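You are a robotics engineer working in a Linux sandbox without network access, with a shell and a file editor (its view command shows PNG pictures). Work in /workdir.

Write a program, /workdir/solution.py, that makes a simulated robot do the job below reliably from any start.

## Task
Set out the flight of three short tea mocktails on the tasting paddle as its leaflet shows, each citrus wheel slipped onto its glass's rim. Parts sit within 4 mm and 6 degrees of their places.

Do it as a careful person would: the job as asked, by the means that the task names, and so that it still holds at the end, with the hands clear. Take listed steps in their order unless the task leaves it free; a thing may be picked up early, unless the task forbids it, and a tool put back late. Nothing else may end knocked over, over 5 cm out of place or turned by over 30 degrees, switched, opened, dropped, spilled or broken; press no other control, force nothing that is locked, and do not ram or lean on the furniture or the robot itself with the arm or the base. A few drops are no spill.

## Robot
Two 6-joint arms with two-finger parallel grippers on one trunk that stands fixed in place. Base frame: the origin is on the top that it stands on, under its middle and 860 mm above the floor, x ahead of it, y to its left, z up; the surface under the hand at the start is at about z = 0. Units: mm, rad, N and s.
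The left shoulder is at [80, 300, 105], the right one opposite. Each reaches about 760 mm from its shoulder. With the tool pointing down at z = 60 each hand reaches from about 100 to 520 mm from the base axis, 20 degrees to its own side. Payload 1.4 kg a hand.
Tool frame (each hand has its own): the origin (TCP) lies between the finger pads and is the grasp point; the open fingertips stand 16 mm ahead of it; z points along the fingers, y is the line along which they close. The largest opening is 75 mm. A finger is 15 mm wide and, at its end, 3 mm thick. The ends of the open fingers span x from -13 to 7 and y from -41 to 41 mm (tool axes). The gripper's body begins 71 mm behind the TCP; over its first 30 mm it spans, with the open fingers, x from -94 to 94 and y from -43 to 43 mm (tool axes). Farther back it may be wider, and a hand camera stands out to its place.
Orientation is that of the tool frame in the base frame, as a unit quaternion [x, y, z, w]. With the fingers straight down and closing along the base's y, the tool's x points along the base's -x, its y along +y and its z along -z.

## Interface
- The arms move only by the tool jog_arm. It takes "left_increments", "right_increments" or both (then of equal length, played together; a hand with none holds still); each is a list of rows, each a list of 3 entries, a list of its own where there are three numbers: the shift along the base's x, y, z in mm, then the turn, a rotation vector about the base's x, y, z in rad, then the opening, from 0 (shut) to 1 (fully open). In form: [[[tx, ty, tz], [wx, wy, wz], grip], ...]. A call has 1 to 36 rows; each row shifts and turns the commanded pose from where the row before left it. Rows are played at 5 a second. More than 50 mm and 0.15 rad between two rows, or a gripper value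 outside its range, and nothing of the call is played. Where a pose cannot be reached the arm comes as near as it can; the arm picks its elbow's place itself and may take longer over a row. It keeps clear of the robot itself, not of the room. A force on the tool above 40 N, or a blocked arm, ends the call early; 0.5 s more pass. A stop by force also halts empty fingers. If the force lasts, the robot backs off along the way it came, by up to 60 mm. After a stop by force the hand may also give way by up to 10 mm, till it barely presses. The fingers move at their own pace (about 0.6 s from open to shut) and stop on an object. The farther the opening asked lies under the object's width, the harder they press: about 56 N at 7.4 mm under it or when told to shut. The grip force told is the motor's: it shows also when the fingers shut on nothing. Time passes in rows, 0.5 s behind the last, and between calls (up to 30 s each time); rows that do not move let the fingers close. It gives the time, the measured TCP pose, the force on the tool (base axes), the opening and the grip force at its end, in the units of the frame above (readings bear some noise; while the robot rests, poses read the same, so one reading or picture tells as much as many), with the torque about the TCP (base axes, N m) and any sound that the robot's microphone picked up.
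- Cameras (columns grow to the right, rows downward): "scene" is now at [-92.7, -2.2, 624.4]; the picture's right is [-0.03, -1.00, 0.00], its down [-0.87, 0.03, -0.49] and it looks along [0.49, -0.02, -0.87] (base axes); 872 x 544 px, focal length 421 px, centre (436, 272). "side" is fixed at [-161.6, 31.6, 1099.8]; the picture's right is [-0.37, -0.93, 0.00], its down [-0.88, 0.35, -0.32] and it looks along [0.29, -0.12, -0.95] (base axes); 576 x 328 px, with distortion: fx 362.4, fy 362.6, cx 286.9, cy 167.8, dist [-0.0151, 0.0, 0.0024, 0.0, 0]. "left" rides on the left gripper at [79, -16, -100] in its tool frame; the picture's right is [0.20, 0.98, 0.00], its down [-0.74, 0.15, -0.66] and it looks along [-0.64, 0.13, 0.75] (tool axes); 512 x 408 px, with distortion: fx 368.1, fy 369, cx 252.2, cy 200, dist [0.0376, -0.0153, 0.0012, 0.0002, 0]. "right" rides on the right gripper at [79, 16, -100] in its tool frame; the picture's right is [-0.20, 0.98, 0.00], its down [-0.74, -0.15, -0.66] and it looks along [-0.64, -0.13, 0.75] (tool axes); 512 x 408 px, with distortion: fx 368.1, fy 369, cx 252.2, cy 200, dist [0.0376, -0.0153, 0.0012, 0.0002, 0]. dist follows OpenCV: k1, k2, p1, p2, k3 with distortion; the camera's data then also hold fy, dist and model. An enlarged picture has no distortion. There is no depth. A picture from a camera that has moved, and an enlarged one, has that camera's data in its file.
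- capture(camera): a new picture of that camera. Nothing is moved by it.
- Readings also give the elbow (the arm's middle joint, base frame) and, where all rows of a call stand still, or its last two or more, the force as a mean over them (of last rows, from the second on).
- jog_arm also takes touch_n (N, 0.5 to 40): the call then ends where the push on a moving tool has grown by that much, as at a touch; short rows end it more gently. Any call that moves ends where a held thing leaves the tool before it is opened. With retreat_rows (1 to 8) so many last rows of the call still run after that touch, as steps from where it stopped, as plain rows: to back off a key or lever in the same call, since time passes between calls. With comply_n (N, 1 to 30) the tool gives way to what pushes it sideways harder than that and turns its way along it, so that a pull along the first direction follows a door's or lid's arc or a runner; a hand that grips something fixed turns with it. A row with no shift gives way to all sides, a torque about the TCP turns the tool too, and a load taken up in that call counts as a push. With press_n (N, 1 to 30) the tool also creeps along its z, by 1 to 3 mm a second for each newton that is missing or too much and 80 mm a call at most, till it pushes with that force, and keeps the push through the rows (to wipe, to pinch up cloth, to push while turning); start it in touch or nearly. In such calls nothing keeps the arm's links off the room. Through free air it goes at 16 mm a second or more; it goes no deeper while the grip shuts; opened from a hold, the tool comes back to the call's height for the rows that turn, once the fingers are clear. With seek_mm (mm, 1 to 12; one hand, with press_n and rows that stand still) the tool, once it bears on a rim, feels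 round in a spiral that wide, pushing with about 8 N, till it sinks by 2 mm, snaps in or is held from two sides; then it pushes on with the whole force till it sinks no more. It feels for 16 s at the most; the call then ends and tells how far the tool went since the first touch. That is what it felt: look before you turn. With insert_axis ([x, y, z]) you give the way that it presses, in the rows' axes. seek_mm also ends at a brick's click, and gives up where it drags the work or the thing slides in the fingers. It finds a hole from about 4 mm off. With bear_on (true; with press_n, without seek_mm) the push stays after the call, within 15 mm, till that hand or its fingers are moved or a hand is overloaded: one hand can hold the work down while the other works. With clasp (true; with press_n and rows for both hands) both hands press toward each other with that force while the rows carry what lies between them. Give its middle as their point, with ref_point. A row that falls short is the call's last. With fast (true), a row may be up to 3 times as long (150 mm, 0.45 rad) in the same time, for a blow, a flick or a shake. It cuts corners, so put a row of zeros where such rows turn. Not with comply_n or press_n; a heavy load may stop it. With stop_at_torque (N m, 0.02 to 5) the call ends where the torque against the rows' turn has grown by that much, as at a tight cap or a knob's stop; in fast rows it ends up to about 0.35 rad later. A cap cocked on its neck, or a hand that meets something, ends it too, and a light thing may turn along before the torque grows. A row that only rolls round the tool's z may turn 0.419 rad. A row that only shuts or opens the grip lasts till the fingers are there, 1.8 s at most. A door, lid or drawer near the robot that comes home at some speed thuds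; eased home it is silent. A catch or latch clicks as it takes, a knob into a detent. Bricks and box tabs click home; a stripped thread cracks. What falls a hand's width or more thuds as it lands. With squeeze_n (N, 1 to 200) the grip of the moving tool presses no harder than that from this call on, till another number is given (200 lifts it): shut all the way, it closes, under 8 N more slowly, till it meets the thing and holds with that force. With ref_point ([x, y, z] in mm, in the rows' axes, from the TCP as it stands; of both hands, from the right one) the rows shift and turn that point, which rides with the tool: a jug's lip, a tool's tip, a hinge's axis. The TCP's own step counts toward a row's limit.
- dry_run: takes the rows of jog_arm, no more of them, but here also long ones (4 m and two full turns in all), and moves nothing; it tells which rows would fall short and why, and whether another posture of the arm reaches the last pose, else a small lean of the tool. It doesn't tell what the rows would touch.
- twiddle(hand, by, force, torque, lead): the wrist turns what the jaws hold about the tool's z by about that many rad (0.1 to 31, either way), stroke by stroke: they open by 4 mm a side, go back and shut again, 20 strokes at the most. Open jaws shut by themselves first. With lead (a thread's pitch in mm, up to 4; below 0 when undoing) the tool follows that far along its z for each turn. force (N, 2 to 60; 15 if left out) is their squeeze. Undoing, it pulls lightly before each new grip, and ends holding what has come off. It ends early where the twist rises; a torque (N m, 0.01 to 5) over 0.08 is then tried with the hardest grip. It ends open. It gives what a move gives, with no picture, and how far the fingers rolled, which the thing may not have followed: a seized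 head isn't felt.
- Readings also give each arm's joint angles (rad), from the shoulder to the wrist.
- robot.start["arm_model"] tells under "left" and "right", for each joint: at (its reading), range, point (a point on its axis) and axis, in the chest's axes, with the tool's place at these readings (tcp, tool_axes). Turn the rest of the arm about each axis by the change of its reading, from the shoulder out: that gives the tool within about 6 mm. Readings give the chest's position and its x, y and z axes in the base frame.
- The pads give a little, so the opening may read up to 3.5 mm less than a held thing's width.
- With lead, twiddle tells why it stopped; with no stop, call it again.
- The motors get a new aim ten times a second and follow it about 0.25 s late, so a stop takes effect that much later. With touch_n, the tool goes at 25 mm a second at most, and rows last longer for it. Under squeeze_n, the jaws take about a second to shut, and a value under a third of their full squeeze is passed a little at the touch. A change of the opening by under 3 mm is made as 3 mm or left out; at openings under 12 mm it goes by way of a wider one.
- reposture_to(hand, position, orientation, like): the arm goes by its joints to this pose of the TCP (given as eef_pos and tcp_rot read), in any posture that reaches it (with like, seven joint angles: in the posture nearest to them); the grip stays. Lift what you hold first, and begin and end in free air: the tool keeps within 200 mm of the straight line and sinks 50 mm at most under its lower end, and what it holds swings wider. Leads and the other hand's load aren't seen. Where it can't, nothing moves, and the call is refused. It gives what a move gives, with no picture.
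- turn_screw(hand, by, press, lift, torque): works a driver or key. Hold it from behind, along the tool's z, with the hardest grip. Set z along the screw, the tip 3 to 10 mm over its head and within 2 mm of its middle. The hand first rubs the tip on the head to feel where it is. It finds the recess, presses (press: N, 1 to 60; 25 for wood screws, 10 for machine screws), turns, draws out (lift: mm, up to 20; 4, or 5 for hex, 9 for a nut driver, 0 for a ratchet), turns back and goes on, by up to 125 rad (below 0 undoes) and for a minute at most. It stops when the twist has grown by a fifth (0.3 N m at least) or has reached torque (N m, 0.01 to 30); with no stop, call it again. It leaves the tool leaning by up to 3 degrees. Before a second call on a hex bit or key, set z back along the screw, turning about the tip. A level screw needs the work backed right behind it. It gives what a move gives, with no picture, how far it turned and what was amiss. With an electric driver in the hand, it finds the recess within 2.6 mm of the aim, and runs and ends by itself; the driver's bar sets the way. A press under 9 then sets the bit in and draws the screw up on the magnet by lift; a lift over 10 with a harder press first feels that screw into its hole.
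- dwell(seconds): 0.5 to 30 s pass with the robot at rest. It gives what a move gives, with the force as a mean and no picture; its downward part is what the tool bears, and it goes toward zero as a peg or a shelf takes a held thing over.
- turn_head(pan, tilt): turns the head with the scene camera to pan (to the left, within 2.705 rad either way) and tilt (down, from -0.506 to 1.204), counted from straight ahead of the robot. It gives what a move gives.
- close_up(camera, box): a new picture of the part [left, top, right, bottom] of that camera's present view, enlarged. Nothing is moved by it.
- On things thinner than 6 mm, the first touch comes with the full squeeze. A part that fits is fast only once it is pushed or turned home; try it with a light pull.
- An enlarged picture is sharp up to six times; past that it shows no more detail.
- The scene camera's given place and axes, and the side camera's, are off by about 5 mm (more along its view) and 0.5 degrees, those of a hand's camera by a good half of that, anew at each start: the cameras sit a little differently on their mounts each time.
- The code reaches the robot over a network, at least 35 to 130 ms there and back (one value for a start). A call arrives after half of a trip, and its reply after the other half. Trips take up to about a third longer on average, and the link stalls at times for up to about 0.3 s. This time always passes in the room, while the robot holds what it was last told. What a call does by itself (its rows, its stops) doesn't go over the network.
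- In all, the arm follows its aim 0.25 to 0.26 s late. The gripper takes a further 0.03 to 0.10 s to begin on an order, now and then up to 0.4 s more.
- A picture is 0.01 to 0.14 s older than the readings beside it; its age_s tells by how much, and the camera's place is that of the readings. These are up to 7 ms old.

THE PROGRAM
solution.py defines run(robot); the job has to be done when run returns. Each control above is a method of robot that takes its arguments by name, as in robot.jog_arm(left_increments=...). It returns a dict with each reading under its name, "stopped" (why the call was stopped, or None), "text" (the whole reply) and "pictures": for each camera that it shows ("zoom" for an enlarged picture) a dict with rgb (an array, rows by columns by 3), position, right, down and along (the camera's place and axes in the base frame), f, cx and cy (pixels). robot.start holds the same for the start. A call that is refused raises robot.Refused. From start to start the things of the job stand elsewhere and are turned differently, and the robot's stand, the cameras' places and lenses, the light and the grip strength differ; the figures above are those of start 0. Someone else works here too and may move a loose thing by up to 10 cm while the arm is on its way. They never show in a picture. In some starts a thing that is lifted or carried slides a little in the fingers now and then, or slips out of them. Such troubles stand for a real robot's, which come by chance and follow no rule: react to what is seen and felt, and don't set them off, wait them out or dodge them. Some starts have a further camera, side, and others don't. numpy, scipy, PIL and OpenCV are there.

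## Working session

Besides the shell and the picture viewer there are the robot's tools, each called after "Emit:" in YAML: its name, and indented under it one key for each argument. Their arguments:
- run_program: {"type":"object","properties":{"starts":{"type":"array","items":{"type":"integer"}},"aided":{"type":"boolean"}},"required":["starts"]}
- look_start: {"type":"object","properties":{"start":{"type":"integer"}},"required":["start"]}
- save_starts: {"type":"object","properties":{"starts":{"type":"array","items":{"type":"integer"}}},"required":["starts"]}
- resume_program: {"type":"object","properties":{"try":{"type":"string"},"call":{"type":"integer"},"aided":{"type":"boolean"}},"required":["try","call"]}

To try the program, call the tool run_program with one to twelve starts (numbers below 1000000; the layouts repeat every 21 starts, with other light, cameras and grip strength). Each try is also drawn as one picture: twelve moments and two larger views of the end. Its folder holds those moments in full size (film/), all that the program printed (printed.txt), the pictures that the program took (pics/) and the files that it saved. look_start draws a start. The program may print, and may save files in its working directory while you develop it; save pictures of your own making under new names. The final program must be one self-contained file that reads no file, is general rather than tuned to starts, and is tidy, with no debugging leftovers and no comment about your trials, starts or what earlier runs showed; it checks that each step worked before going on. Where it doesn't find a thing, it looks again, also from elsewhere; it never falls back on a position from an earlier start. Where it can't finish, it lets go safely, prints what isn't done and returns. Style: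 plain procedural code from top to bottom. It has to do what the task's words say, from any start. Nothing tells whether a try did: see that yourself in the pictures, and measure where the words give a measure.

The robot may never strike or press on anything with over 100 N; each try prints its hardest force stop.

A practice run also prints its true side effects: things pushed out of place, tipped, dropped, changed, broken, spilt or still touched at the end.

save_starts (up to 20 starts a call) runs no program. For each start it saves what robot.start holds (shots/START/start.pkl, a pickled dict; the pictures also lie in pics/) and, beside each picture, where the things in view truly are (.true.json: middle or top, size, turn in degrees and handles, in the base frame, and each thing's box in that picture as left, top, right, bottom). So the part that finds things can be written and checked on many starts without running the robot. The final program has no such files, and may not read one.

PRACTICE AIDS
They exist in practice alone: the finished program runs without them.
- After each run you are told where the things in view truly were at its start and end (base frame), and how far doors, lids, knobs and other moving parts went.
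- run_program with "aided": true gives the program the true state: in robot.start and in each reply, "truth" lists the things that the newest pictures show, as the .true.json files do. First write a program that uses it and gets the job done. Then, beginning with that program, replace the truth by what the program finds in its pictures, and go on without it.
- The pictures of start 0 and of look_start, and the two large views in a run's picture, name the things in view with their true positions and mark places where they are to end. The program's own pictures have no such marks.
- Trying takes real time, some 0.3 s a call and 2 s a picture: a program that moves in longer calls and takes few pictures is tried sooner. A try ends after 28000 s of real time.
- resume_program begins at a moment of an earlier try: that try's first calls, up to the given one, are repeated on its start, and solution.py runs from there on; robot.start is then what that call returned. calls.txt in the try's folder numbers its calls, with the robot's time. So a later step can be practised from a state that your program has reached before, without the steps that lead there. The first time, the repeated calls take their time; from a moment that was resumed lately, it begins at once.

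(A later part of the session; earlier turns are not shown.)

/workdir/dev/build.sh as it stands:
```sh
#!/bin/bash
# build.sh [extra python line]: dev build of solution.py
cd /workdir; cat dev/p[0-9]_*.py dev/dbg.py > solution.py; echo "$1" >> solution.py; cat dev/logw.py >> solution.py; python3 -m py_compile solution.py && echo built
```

```bash
cd /workdir && cat dev/p7_job.py dev/p8_run.py
```

```text
# ---------------------------------------------------------------- grasps

def tip_grip(x, z, tilt):
    """A grip with the middle of the fingertips at this point of a flat thing."""
    return frame((x, 0, z)) @ hand_turn(0, tilt * DEG) @ frame((0, 0, -15))


def tilted(tilts, leans):
    return [turn @ frame(turn=(0, -tilt * DEG, 0)) @ frame(turn=(lean * DEG, 0, 0))
            for lean in leans for turn in ANY_TURN for tilt in tilts]


ANY_TURN = [frame(turn=heading * DEG * UP) for heading in range(0, 360, 15)]
HALF_TURNS = [np.eye(4), frame(turn=np.pi * UP)]
TILTS = (-15, 0, 10, 20, 27, 34, 41, 48)

# For each kind of part: the tool's poses on it; the turns that leave it the same; the poses, with their
# costs, in which it may be let go at its place; its width and the fingers' openings before the grasp and
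# after it; the squeeze; how far it is lifted from its stand and lowered into its place; its axis that counts.
HANDLING = {
    "flask": Record(grips=[frame(44 * UP) @ hand_turn(0, tilt * DEG) for tilt in TILTS],
                    turns=ANY_TURN, settings=[(turn, 0) for turn in ANY_TURN],
                    width=38, before=58, after=52, squeeze=30, lift=14, entry=10, axis=2),
    "glass": Record(grips=[frame(86 * UP) @ hand_turn(0, tilt * DEG) for tilt in TILTS],
                    turns=ANY_TURN, settings=[(turn, 0) for turn in ANY_TURN],
                    width=58, before=75, after=72, squeeze=20, lift=12, entry=6, axis=2),
    "ball": Record(grips=[hand_turn(0, 0) @ frame((1, 0, -8))], turns=tilted((10, -5, 25, 40, -20, -35), (0, -12, 12)),
                   settings=[(frame(rise * UP) @ turn, 0.5 * rise) for turn in tilted((-10, 5, 15, 22, 30, 40), [0])
                             for rise in (0, 4, 8)],
                   width=30, before=44, after=35, squeeze=12, lift=15, entry=25, axis=None),
    "wheel": Record(grips=[tip_grip(tilt / 12, 8 + abs(tilt) / 12, tilt) for tilt in (-20, -10, 0, 10, 17, 24, 31, 40)],
                    turns=HALF_TURNS,
                    settings=[(frame(-5 * UP, (0, lean * DEG, 0)) @ frame(5 * UP) @ turn, 0.6 * abs(lean))
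                              for turn in HALF_TURNS for lean in (0, -5, 5)],
                    width=5, before=26, after=20, squeeze=5, lift=30, entry=17, axis=1),
    "card": Record(grips=[turn @ tip_grip(x, 32, tilt) for turn in HALF_TURNS for x in (-22, -19, -10) for tilt in TILTS[2:7]],
                   turns=[np.eye(4)],
                   settings=[(frame((0, -0.4, 0), (lean * DEG, 0, 0)) @ turn, 0.6 * (lean - 1) ** 2 + 30 * flipped)
                             for flipped, turn in enumerate(HALF_TURNS) for lean in (1, 2, 3)],
                   width=2, before=20, after=7, squeeze=15, lift=18, entry=10, axis=1),
}
STAND_OFF = 45.0
HOVER = 16.0
WHEEL_DROP = (4.0, 8.0, 12.0)
CLEARING = drum([(55, 2), (55, 30)])


def backed(tool, distance):
    return tool @ frame((0, 0, -distance))


def chain_cost(model, stages, limit):
    """The summed cost of some poses, each with its opening and load; given up once it passes limit."""
    postures, total = [], 0.0
    for tool, _, _ in stages:
        postures.append(joints_for(model, tool))
        if joint_room(postures[-1]) < 0.025:
            return np.inf
    for joints, (_, width, load) in zip(postures, stages):
        total += pose_cost(model, joints, width, load)
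        if total >= limit:
            return np.inf
    return total


def best_taking(model, thing, source, grip):
    """The cheapest turn of a grip about a thing at source."""
    how, best = HANDLING[thing.kind], Record(cost=np.inf)
    for turn in how.turns:
        tool = source @ turn @ grip
        stages = [(tool, how.before, ()), (backed(tool, STAND_OFF / 2), how.before, ()),
                  (backed(tool, STAND_OFF), how.before, ()), (frame(how.lift * UP) @ tool, how.width, ())]
        cost = chain_cost(model, stages, best.cost)
        if cost < best.cost:
            best = Record(cost=cost, hand=model.hand, turn=turn, grip=grip)
    return best


def best_setting(model, thing, target, grip):
    """The cheapest way to let go of a thing at target, with the tool at grip on it."""
    how, best = HANDLING[thing.kind], Record(cost=np.inf)
    load = [(inv(grip), body) for body in thing.shape.solids]
    for setting, extra in how.settings:
        tool = target @ setting @ grip
        stages = [(tool, how.after, ()), (backed(tool, 15), how.after, ()), (backed(tool, 30), how.after, ()),
                  (target @ frame((how.entry + HOVER) * UP) @ setting @ grip, how.width, load)]
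        cost = extra + chain_cost(model, stages, best.cost - extra)
        if cost < best.cost:
            best = Record(cost=cost, setting=setting)
    return best


def best_carry(world, thing, source, target):
    """The hand and the grip that suit both the taking at source and the letting go at target."""
    best = Record(cost=np.inf)
    for hand in SIDE:
        model = surroundings(world, hand, thing)
        for grip in HANDLING[thing.kind].grips:
            taking = best_taking(model, thing, source, grip)
            if taking.cost < best.cost:
                taking.cost += best_setting(model, thing, target, grip).cost
                best = taking if taking.cost < best.cost else best
    return best


def place_of(world, kind, column):
    """What a part goes on, the part's pose on that, and how far over this pose it is let go."""
    if kind == "ball":
        return Record(on=world.done["glass", column], pose=frame(27 * UP), drop=51.0)
    if kind == "wheel":
        return Record(on=world.done["glass", column], pose=frame((27, 0, 86.4), (0, 13 * DEG, 0)), drop=WHEEL_DROP[column])
    hollow = {"flask": FLASK_WELL, "glass": GLASS_WELL, "card": SLOT}[kind]
    return Record(on="paddle", pose=frame((COLUMNS[column], hollow.y, hollow.floor)), drop=0.0)


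def target_of(world, place):
    return pose_of(world, place.on) @ place.pose @ frame(place.drop * UP)


def stopover(world, thing, place):
    """A free place, on the table or on a stand, by way of which a thing can get where no single carry reaches."""
    if thing.shape.stand:
        poses = [world.things[name].home.pose for (kind, _), name in world.done.items() if kind == thing.kind]
    else:
        room, spots = surroundings(world, "left", thing).room, world.random.uniform((120, -250), (400, 250), (40, 2))
        poses = [frame((x, y, thing.shape.height)) for x, y in spots if gaps([(frame((x, y, 0)), CLEARING)], room).min() > 0]
    for pose in poses:
        if best_carry(world, thing, pose, target_of(world, place)).cost < np.inf:
            plan = best_carry(world, thing, pose_of(world, thing.name), pose)
            if plan.cost < np.inf:
                return Record(on=None, pose=pose, drop=0.0), plan
    raise Trouble(f"no way is found to bring the {thing.name} to its place")


# ---------------------------------------------------------------- taking and setting down

SLIP = spread((1.2, 0.3, 1.2), (0.6, 2.5, 0.8))
FINGERTIP = (0, 0, 15)


def differ(pose, other, shift, turn):
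    """Whether two poses are more than so many mm or degrees apart."""
    change = inv(pose) @ other
    return norm(change[:3, 3]) > shift or norm(turn_of(change)) > turn * DEG


def shift_hand(world, hand, way, distance, **options):
    glide(world, hand, frame(distance * way) @ pose_of(world, hand), FINGERTIP, way, 5.0, **options)


def still_held(world, thing):
    """Whether a thing is in the fingers: by their opening, or by sight where it is too thin for that."""
    hand, width = thing.parent, HANDLING[thing.kind].width
    jog(world, hand, [], 4)
    loosen(world, thing.name, SLIP, grip_on(world, thing))
    seen = look(world, [hand], [thing], 15)[0]
    if width > 4:
        return world.arms[hand].width > 0.4 * width
    seen = seen or look(world, ["scene"], [thing], 30)[0]
    return seen and (thing.shape.solids[0].planes @ np.r_[carried(grip_on(world, thing), FINGERTIP), 1]).max() < 3


def check_neighbours(world, hand, thing):
    """Makes sure that a thing, and all that stands near it on the table, is still where it was."""
    middle = pose_of(world, thing.name)[:3, 3]
    near = [other for other in known_things(world) if other.parent is None and other is not thing
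            and norm(pose_of(world, other.name)[:3, 3] - middle) < 170 + other.shape.solids[0].radius
            and all(norm(pose_of(world, other.name)[:3, 3] - place) > 12 for place in other.refuted)]
    for other, seen in zip(near + [thing], look(world, [hand, "scene"], near + [thing], 140)):
        if seen is False:
            raise lose(world, other, "is not where it was")


def take(world, thing, plan):
    how, hand, source = HANDLING[thing.kind], plan.hand, pose_of(world, thing.name)

    def grasp(distance):
        return backed(pose_of(world, thing.name) @ plan.turn @ plan.grip, distance)

    def check_unmoved():
        if differ(source, pose_of(world, thing.name), 8, 8):
            raise Trouble(f"the {thing.name} has been shifted")

    park(world, OTHER[hand])
    open_to(world, hand, how.before)
    model = arm_model(world, hand)
    travel(world, hand, raised(model, joints_for(model, grasp(STAND_OFF)), 145, 15))
    loosen(world, thing.name, spread((3, 3, 0), (0, 0, 2)))
    check_neighbours(world, hand, thing)
    check_unmoved()
    travel(world, hand, joints_for(arm_model(world, hand), grasp(STAND_OFF)))
    for distance, tolerance in ((20, 1.2), (0, None)):
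        if look(world, [hand], [thing], 30)[0] is False:
            world.shunned.append((hand, world.arms[hand].joints))
            raise lose(world, thing, "is not where it was")
        check_unmoved()
        if glide(world, hand, grasp(distance), FINGERTIP, grasp(0)[:3, 2], 5.0, tolerance, turning=distance > 0)[0] > 4:
            world.shunned.append((hand, world.arms[hand].joints))
            raise Trouble(f"the fingers were held up on their way to the {thing.name}")
    shut(world, hand, how.squeeze)
    if not -4 < world.arms[hand].width - how.width < 3:
        open_to(world, hand, how.before)
        raise lose(world, thing, "was not gripped")
    if thing.parent is None:
        thing.home = Record(on=None, pose=pose_of(world, thing.name), drop=0.0)
    world.fixtures += [(pose_of(world, thing.name), body) for body in thing.stand]
    thing.stand = []
    put(world, thing, hand, inv(plan.grip), spread(0.1, 0.1))
    shift_hand(world, hand, UP, how.lift)
    if not still_held(world, thing):
        shift_hand(world, hand, -UP, how.lift, give=4.5)
        open_to(world, hand, how.before)
        raise lose(world, thing, "did not come up with the fingers")


def marks_of(world, place):
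    return [world.things[name] for name in dict.fromkeys(("paddle", place.on)) if name and place.on]


def set_down(world, thing, place):
    """Lines a held thing up over a place by sight, lowers it and lets it go."""
    how, hand, marks, planned = HANDLING[thing.kind], thing.parent, marks_of(world, place), grip_on(world, thing)
    plan = best_setting(surroundings(world, hand), thing, target_of(world, place), planned)
    if plan.cost == np.inf:
        if place.on:
            set_down(world, thing, thing.home)
        raise Trouble(f"the {thing.name} could not be set down as it was held")

    def above(rise):
        return target_of(world, place) @ frame(rise * UP) @ plan.setting @ grip_on(world, thing)

    def offset():
        return (inv(target_of(world, place)) @ pose_of(world, thing.name))[:3, 3] - plan.setting[:3, 3]

    def lower(rise, **options):
        glide(world, hand, above(rise), inv(grip_on(world, thing))[:3, 3], -target_of(world, place)[:3, 2], 2.0, **options)

    park(world, OTHER[hand])
    travel(world, hand, joints_for(arm_model(world, hand), above(how.entry + HOVER)))
    loosen(world, thing.name, SLIP, grip_on(world, thing))
    for attempt in range(6):
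        verdicts = look(world, [hand, "scene"], marks + [thing], 70)
        if marks and verdicts[0] is False:
            raise lose(world, marks[0], "is not where it was")
        if differ(planned, grip_on(world, thing), 7, 8) or verdicts[-1] is False and not still_held(world, thing):
            raise Trouble(f"the {thing.name} has slid in the fingers")
        askew = differ(above(offset()[2]), pose_of(world, hand), np.inf, 2)
        if attempt and norm(offset()[:2]) < 0.8 + 0.1 * attempt:
            break
        lower(how.entry + 5, tolerance=0.6, turning=askew or not attempt)
    lower(0, give=4.5)
    if not place.drop:
        loosen(world, thing.name, SLIP, grip_on(world, thing))
        look(world, [hand, "scene"], marks + [thing], 70)
        if offset()[2] > 3 and place.on:
            raise Trouble(f"the {thing.name} did not go in")
    open_to(world, hand, how.after)
    put(world, thing, place.on, place.pose @ frame(turn=turn_of(plan.setting)), spread(1.5, 3))
    thing.lost = place.on is None
    shift_hand(world, hand, -pose_of(world, hand)[:3, 2], 30)


def sits_right(world, thing, place, cameras):
    """Whether a thing that was let go sits on its place; where it isn't seen there, the table is searched for it."""
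    things, axis = marks_of(world, place) + [thing], HANDLING[thing.kind].axis
    if not look(world, cameras, things, 70)[-1]:
        for hand in SIDE:
            park(world, hand)
        if not look(world, ["scene"], things, 40)[-1]:
            thing.parent, thing.lost = None, True
            survey(world)
            if thing.lost:
                print(f"The {thing.name} cannot be made out on its place, nor anywhere else.")
                put(world, thing, place.on, place.pose, spread(1.5, 3))
    off = inv(pose_of(world, place.on) @ place.pose) @ pose_of(world, thing.name)
    if axis is None:
        return norm(off[:3, 3]) < 15
    return norm(off[:3, 3]) < 3.8 and abs(off[axis, axis]) > np.cos(5.7 * DEG)


def withdraw(world, hand):
    """Gets a hand out of touch after a trouble: upward with what it still holds, else back along its fingers."""
    for thing in held_by(world, hand):
        if not still_held(world, thing):
            print(f"The {thing.name} has slipped out of the fingers.")
            thing.parent, thing.lost = None, True
    if pose_of(world, hand)[2, 3] < 140:
        shift_hand(world, hand, UP if held_by(world, hand) else -pose_of(world, hand)[:3, 2], 30)


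# ---------------------------------------------------------------- the job

# The leaflet's steps; the colours run from the paddle's far end to its handle.
STEPS = [("flask", ("red", "yellow", "green")), ("glass", (None,) * 3), ("ball", ("white",) * 3),
         ("wheel", ("orange", "lemon", "lime")), ("card", ("red", "yellow", "green"))]


def viewpoint(world, hand, target, swing):
    """Joint readings for a look at a target from above, with the arm swung about this far aside from it."""
    model, foot = surroundings(world, hand), FEET[hand][:3, 3]
    for attempt in range(400):
        aside, reach, height, tilt = (swing, 300, 165, 10 * DEG) + world.random.normal(0, (0.2, 40, 20, 0.15)) * attempt / 100
        out = np.arctan2(*(target - foot)[1::-1]) - SIDE[hand] * aside
        place = foot + (reach * np.cos(out), reach * np.sin(out), max(height, 145))
        joints = joints_for(model, frame(place) @ hand_turn(np.arctan2(*(target - place)[1::-1]), tilt))
        if joint_room(joints) > 0.04 and arm_gaps(model, joints, FULL_OPENING).min() > 28:
            return joints
    raise Trouble(f"no room for the {hand} hand to look from")


def calibrate(world, hand):
    """Learns an arm's errors by looking at the paddle from several sides."""
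    paddle, seen = world.things["paddle"], 0
    park(world, OTHER[hand])
    for swing in (0, 0.3, -0.75):
        travel(world, hand, viewpoint(world, hand, pose_of(world, "paddle")[:3, 3], swing))
        picture = take_picture(world, hand)
        observe_fingers(world, picture)
        if observe(world, take_picture(world, "scene", extent(world, paddle, 20)), paddle) is False:
            raise lose(world, paddle, "is not where it was")
        seen += bool(observe(world, picture, paddle))
    if seen < 2:
        raise Trouble(f"the {hand} hand's camera did not make out the paddle")
    world.arms[hand].known = True


def get_bearings(world):
    """Looks for whatever is newly lost, and gets to know the arms once the paddle is found."""
    newly_lost = any(not thing.sought for thing in lost_things(world))
    unseen = survey(world) if newly_lost else None
    for hand in SIDE:
        if not (world.arms[hand].known or world.things["paddle"].lost):
            calibrate(world, hand)
    if newly_lost:
        search(world, unseen)


def next_carry(world, kind, colours):
    """The part to go on with, its column, the place to bring it to, and how to take it."""
    waiting = [thing for thing in known_things(world) if thing.kind == kind and thing.name not in world.done.values()]
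    choices = {thing.column: [thing] for thing in waiting if thing.parent is not None}
    choices = choices or {column: [thing for thing in waiting if thing.colour == colours[column]]
                          for column in range(3) if (kind, column) not in world.done}
    if world.things["paddle"].lost or not any(choices.values()):
        for thing in lost_things(world):
            thing.sought = False
        raise Trouble("not found: " + ", ".join(thing.name for thing in lost_things(world)))
    middle = np.mean([pose_of(world, thing.name)[:3, 3] for thing in waiting], 0)
    places = {column: place_of(world, kind, column) for column in choices if choices[column]}
    for column in sorted(places, key=lambda column: -norm(target_of(world, places[column])[:3, 3] - middle)):
        if choices[column][0].parent in SIDE:
            return choices[column][0], column, places[column], None
        plans = [best_carry(world, thing, pose_of(world, thing.name), target_of(world, places[column])) for thing in choices[column]]
        best = np.argmin([plan.cost for plan in plans])
        if plans[best].cost < np.inf:
            return choices[column][best], column, places[column], plans[best]
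    column = world.random.choice(list(places))
    thing = choices[column][world.random.integers(len(choices[column]))]
    return thing, column, *stopover(world, thing, places[column])


def set_out(world, kind, colours):
    """One step of the leaflet: brings the three parts of a kind to their places, trying again after any trouble."""
    for _ in range(16):
        if all((kind, column) in world.done for column in range(3)):
            return
        try:
            get_bearings(world)
            thing, thing.column, place, plan = next_carry(world, kind, colours)
            if plan:
                take(world, thing, plan)
            hand = thing.parent
            set_down(world, thing, place)
            if place.on and sits_right(world, thing, place, [hand, "scene"]):
                world.done[kind, thing.column] = thing.name
                if kind in ("flask", "glass"):
                    put(world, thing, place.on, place.pose, spread((0.4, 0.4, 0.1), 0.1))
            elif place.on:
                print(f"The {thing.name} does not sit right; setting it again.")
        except Trouble as trouble:
            print(f"Trying again: {trouble}.")
            for hand in SIDE:
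                with suppress(Trouble):
                    withdraw(world, hand)
    if not all((kind, column) in world.done for column in range(3)):
        raise Trouble(f"too many tries for the {kind} step")


def inspect(world):
    """Looks at every part once more with the hands clear, and strikes off those that no longer sit right."""
    for hand in SIDE:
        park(world, hand)
    places = {key: place_of(world, *key) for key in world.done}
    for key, place in places.items():
        if not sits_right(world, world.things[world.done[key]], place, ["scene"]):
            del world.done[key]


def clear_hands(world):
    """Puts back what is still held, else lowers it till it stands, and parks the arms."""
    for hand in SIDE:
        for thing in held_by(world, hand):
            with suppress(Trouble):
                set_down(world, thing, thing.home)
        for thing in held_by(world, hand):
            with suppress(Trouble):
                shift_hand(world, hand, -UP, 200, give=5.0)
            with suppress(Trouble):
                thing.parent, thing.lost = None, True
                open_to(world, hand, HANDLING[thing.kind].before)
                withdraw(world, hand)
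        with suppress(Trouble):
            park(world, hand)


def run(robot):
    world = new_world(robot)
    try:
        for _ in range(2):
            if len(world.done) < 3 * len(STEPS):
                for kind, colours in STEPS:
                    set_out(world, kind, colours)
                inspect(world)
    except Trouble as trouble:
        print(f"Giving up: {trouble}.")
    clear_hands(world)
    missing = [f"{kind} {column + 1}" for kind, _ in STEPS for column in range(3) if (kind, column) not in world.done]
    print("Not done, counted from the paddle's far end: " + ", ".join(missing) if missing else "The flight is set out.")
```

```bash
cd /workdir && cat dev/dbg.py dev/logw.py dev/brief.py dev/ed.py; ls runs | tail -20
```

```text
# ---- dev hooks
np.set_printoptions(suppress=True,linewidth=220,precision=1)
_MID={'paddle':(30,0,9),'flask':(0,0,48.5),'glass':(0,0,45),'card':(0,0,20)};TIME_LIMIT=2600
_FITS=[];_last=[None];_O={n:globals()[n] for n in 'fit_outline observe glide travel shut take_picture take set_down sits_right find open_to jog survey calibrate'.split()}
def _truth(world,thing,T):
    c=carried(pose_of(world,thing.name),_MID.get(thing.kind,(0,0,0)))
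    T=[t for t in T or [] if t['name'].split()[-1]==thing.kind and (thing.kind not in('flask','wheel','card') or t['name'].startswith(thing.colour))]
    if not T: return ''
    t=min(T,key=lambda t:norm(c-t['centre']));return 'err %s tilt %s/%.1f'%(c-t['centre'],t['tilt'],lean_of(pose_of(world,thing.name))/DEG)
def fit_outline(*a):
    _last[0]=_O['fit_outline'](*a);return _last[0]
def take_picture(*a):
    p=_O['take_picture'](*a);p.call=len(_LG.L)-1;p.truth=_LG.L[-1][2].get('truth');return p
def observe(world,picture,thing):
    r0=inv(camera_pose(world,picture.camera))@pose_of(world,thing.name);ok=_O['observe'](world,picture,thing);f=_last[0]
    if f is not None:
        _FITS.append((picture.call,thing.name,ok,project(picture,carried(r0@nudge(f.change),f.edge[:,:3])).astype('f4')))
        print('   ',picture.camera[0],thing.name,{True:'',False:'NO',None:'NO?'}[ok],'%.2f/%d'%(f.support,f.count),f.change/spread(1,1),_truth(world,thing,picture.truth))
    return ok
def glide(world,*a,**k):
    n=len(_LG.L);r=_O['glide'](world,*a,**k);print('  glide %.1f %.1f in %d'%(*r,len(_LG.L)-n));return r
def travel(world,hand,goal):
    _O['travel'](world,hand,goal);print('  travel',hand,pose_of(world,hand)[:3,3],'miss',pose_of(world,hand)[:3,3]-tool_at(arm_model(world,hand),goal)[:3,3])
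def shut(world,hand,squeeze):
    _O['shut'](world,hand,squeeze);print('  shut',world.arms[hand].width,_LG.L[-1][2][hand+'_grasp_force'])
def open_to(world,hand,width):
    for t in held_by(world,hand):
        if getattr(t,'aim',None): print('  release',t.name,six_of(inv(target_of(world,t.aim))@pose_of(world,t.name))[:3],'grip',carried(grip_on(world,t),FINGERTIP))
    _O['open_to'](world,hand,width)
def take(world,thing,plan):
    print('==',thing.name,thing.column,plan.hand,round(plan.cost,1),'tilt',round(np.arccos(-(plan.turn @ plan.grip)[2, 2]) / DEG),'t',_LG.L[-1][2].get('t'));_O['take'](world,thing,plan)
def set_down(world,thing,place):
    thing.aim=place;_O['set_down'](world,thing,place)
def sits_right(world,thing,place,cameras):
    r=_O['sits_right'](world,thing,place,cameras);off=inv(pose_of(world,place.on)@place.pose)@pose_of(world,thing.name)
    if off[0,0]<0: off=off@HALF_TURNS[1]
    print('  sits',thing.name,r,six_of(off)/spread(1,1));return r
def find(world,pictures,thing):
    _O['find'](world,pictures,thing);print('  find',thing.name,'LOST' if thing.lost else pose_of(world,thing.name)[:2,3])
def survey(world):
    print('  survey',[t.name for t in lost_things(world)][:4]);return _O['survey'](world)
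def jog(world,*a,**k):
    _O['jog'](world,*a,**k);r=_LG.L[-1][2]
    if r.get('t',0)>TIME_LIMIT: raise RuntimeError('dev time limit')
    for key in r:
        if 'sound' in key or 'heard' in key: print('  SOUND',key,r[key])
# event log for offline replay of the estimator
_EV=[];_DEPTH=[0]
def _event(name,pack):
    f=globals()[name]
    def g(world,*a,**k):
        if not _DEPTH[0]: _EV.append((name,len(_LG.L)-1,pack(world,*a,**k)))
        _DEPTH[0]+=1
        try: return f(world,*a,**k)
        finally: _DEPTH[0]-=1
    globals()[name]=g
_gone=lambda w:[t.name for t in lost_things(w)]
_event('note_readings',lambda w,r:None)
_event('put',lambda w,t,par,pose,dev:(t.name,t.kind,bool(t.stand),par,pose.copy(),np.array(dev)))
_event('loosen',lambda w,n,dev,about=np.eye(4):(n,np.array(dev),about.copy()))
_event('update',lambda w,*a:a)
_event('observe',lambda w,p,t:(p.camera,p.call,t.name,w.cameras['scene'].mount,_gone(w)))
_event('verdict',lambda w,ps,t:([(p.camera,p.call) for p in ps],None,t.name,w.cameras['scene'].mount,_gone(w)))
_event('observe_fingers',lambda w,p:(p.camera,p.call))

import pickle as _pk, sys as _sys, traceback as _tb
class _Log:
    def __init__(s,robot):
        s.r=robot; s.start=robot.start; s.Refused=robot.Refused; s.L=[('start',{},s.strip(robot.start))]
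    def strip(s,r):
        d=dict(r); d['pictures']={k:{a:b for a,b in v.items() if a!='rgb'} for k,v in r.get('pictures',{}).items()}; return d
    def __getattr__(s,n):
        def f(**k):
            try: r=getattr(s.r,n)(**k)
            except s.Refused as e:
                s.L.append((n,k,{'refused':str(e)})); raise
            s.L.append((n,k,s.strip(r))); return r
        return f
_run=run
def run(robot):
    lg=_Log(robot); globals()['_LG']=lg; so=_sys.stdout; fo=open('log.txt','w')
    class W:
        nl=True
        def write(s,t):
            if s.nl and t.strip(): fo.write('[%d] '%(len(lg.L)-1))
            fo.write(t); fo.flush(); s.nl=t.endswith('\n')
        def flush(s): pass
    _sys.stdout=W()
    try: _run(lg)
    except Exception:
        t=_tb.format_exc(); print(t); so.write(t[-600:])
    finally:
        _sys.stdout=so; fo.close(); _pk.dump(lg.L,open('log.pkl','wb')); _pk.dump(globals().get('_FITS'),open('fits.pkl','wb')); _pk.dump(globals().get('_EV'),open('events.pkl','wb'))
"brief.py run: one line per part"
import sys,glob,re
for run in sys.argv[1:]:
  for d in sorted(glob.glob('/workdir/runs/%s*'%run)):
    print('#',d[-12:]);cur=None;last='';line=''
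    for l in open(d+'/log.txt'):
        l=re.sub(r'\s+',' ',l.strip()).replace('[ ','[').replace(' ]',']')
        m=re.search(r'== (\w+ \w+) (.*)',l)
        if m: print(line);cur=m[1];line=l.replace('== ','');continue
        if cur and ' '+cur+' ' in ' '+l and 'err' in l: last=l[l.index('err')+4:]+' '+re.search(r'(NO )?\d\.\d\d(?=/)',l)[0]
        if ' down ' in l: line+=' | pre '+last
        if ' seat ' in l: line+=' | seat '+l[l.index('seat')+5:]+' '+last
        if ' left [' in l and 'travel' not in l: line+=' | left '+last
        if 'Trouble' in l or '!!' in l or 'Error' in l: line+='\n     '+l[:150]+'\n     '
    print(line)
import glob
def sub(a,b,count=1):
    hits=[f for f in glob.glob('/workdir/dev/p[0-9]_*.py') if a in open(f).read()]
    assert len(hits)==1,(hits,a);s=open(hits[0]).read();assert count==0 or s.count(a)==count,(s.count(a),a);open(hits[0],'w').write(s.replace(a,b))
def between(a,b,new):
    "replace from a up to (not including) b; b=None: to the end of the file"
    hits=[f for f in glob.glob('/workdir/dev/p[0-9]_*.py') if a in open(f).read()]
    assert len(hits)==1,(hits,a);s=open(hits[0]).read();i=s.index(a);j=len(s) if b is None else s.index(b,i+1);open(hits[0],'w').write(s[:i]+new+s[j:])
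016_start7
017_start0
018_start0
019_start0
019_start1
019_start10
019_start11
019_start2
019_start3
019_start4
019_start5
019_start6
019_start7
019_start8
019_start9
020_start0
020_start7
020_start9
021_start7
021_start9
```

```bash
cd /workdir && dev/build.sh
```

```text
built
```

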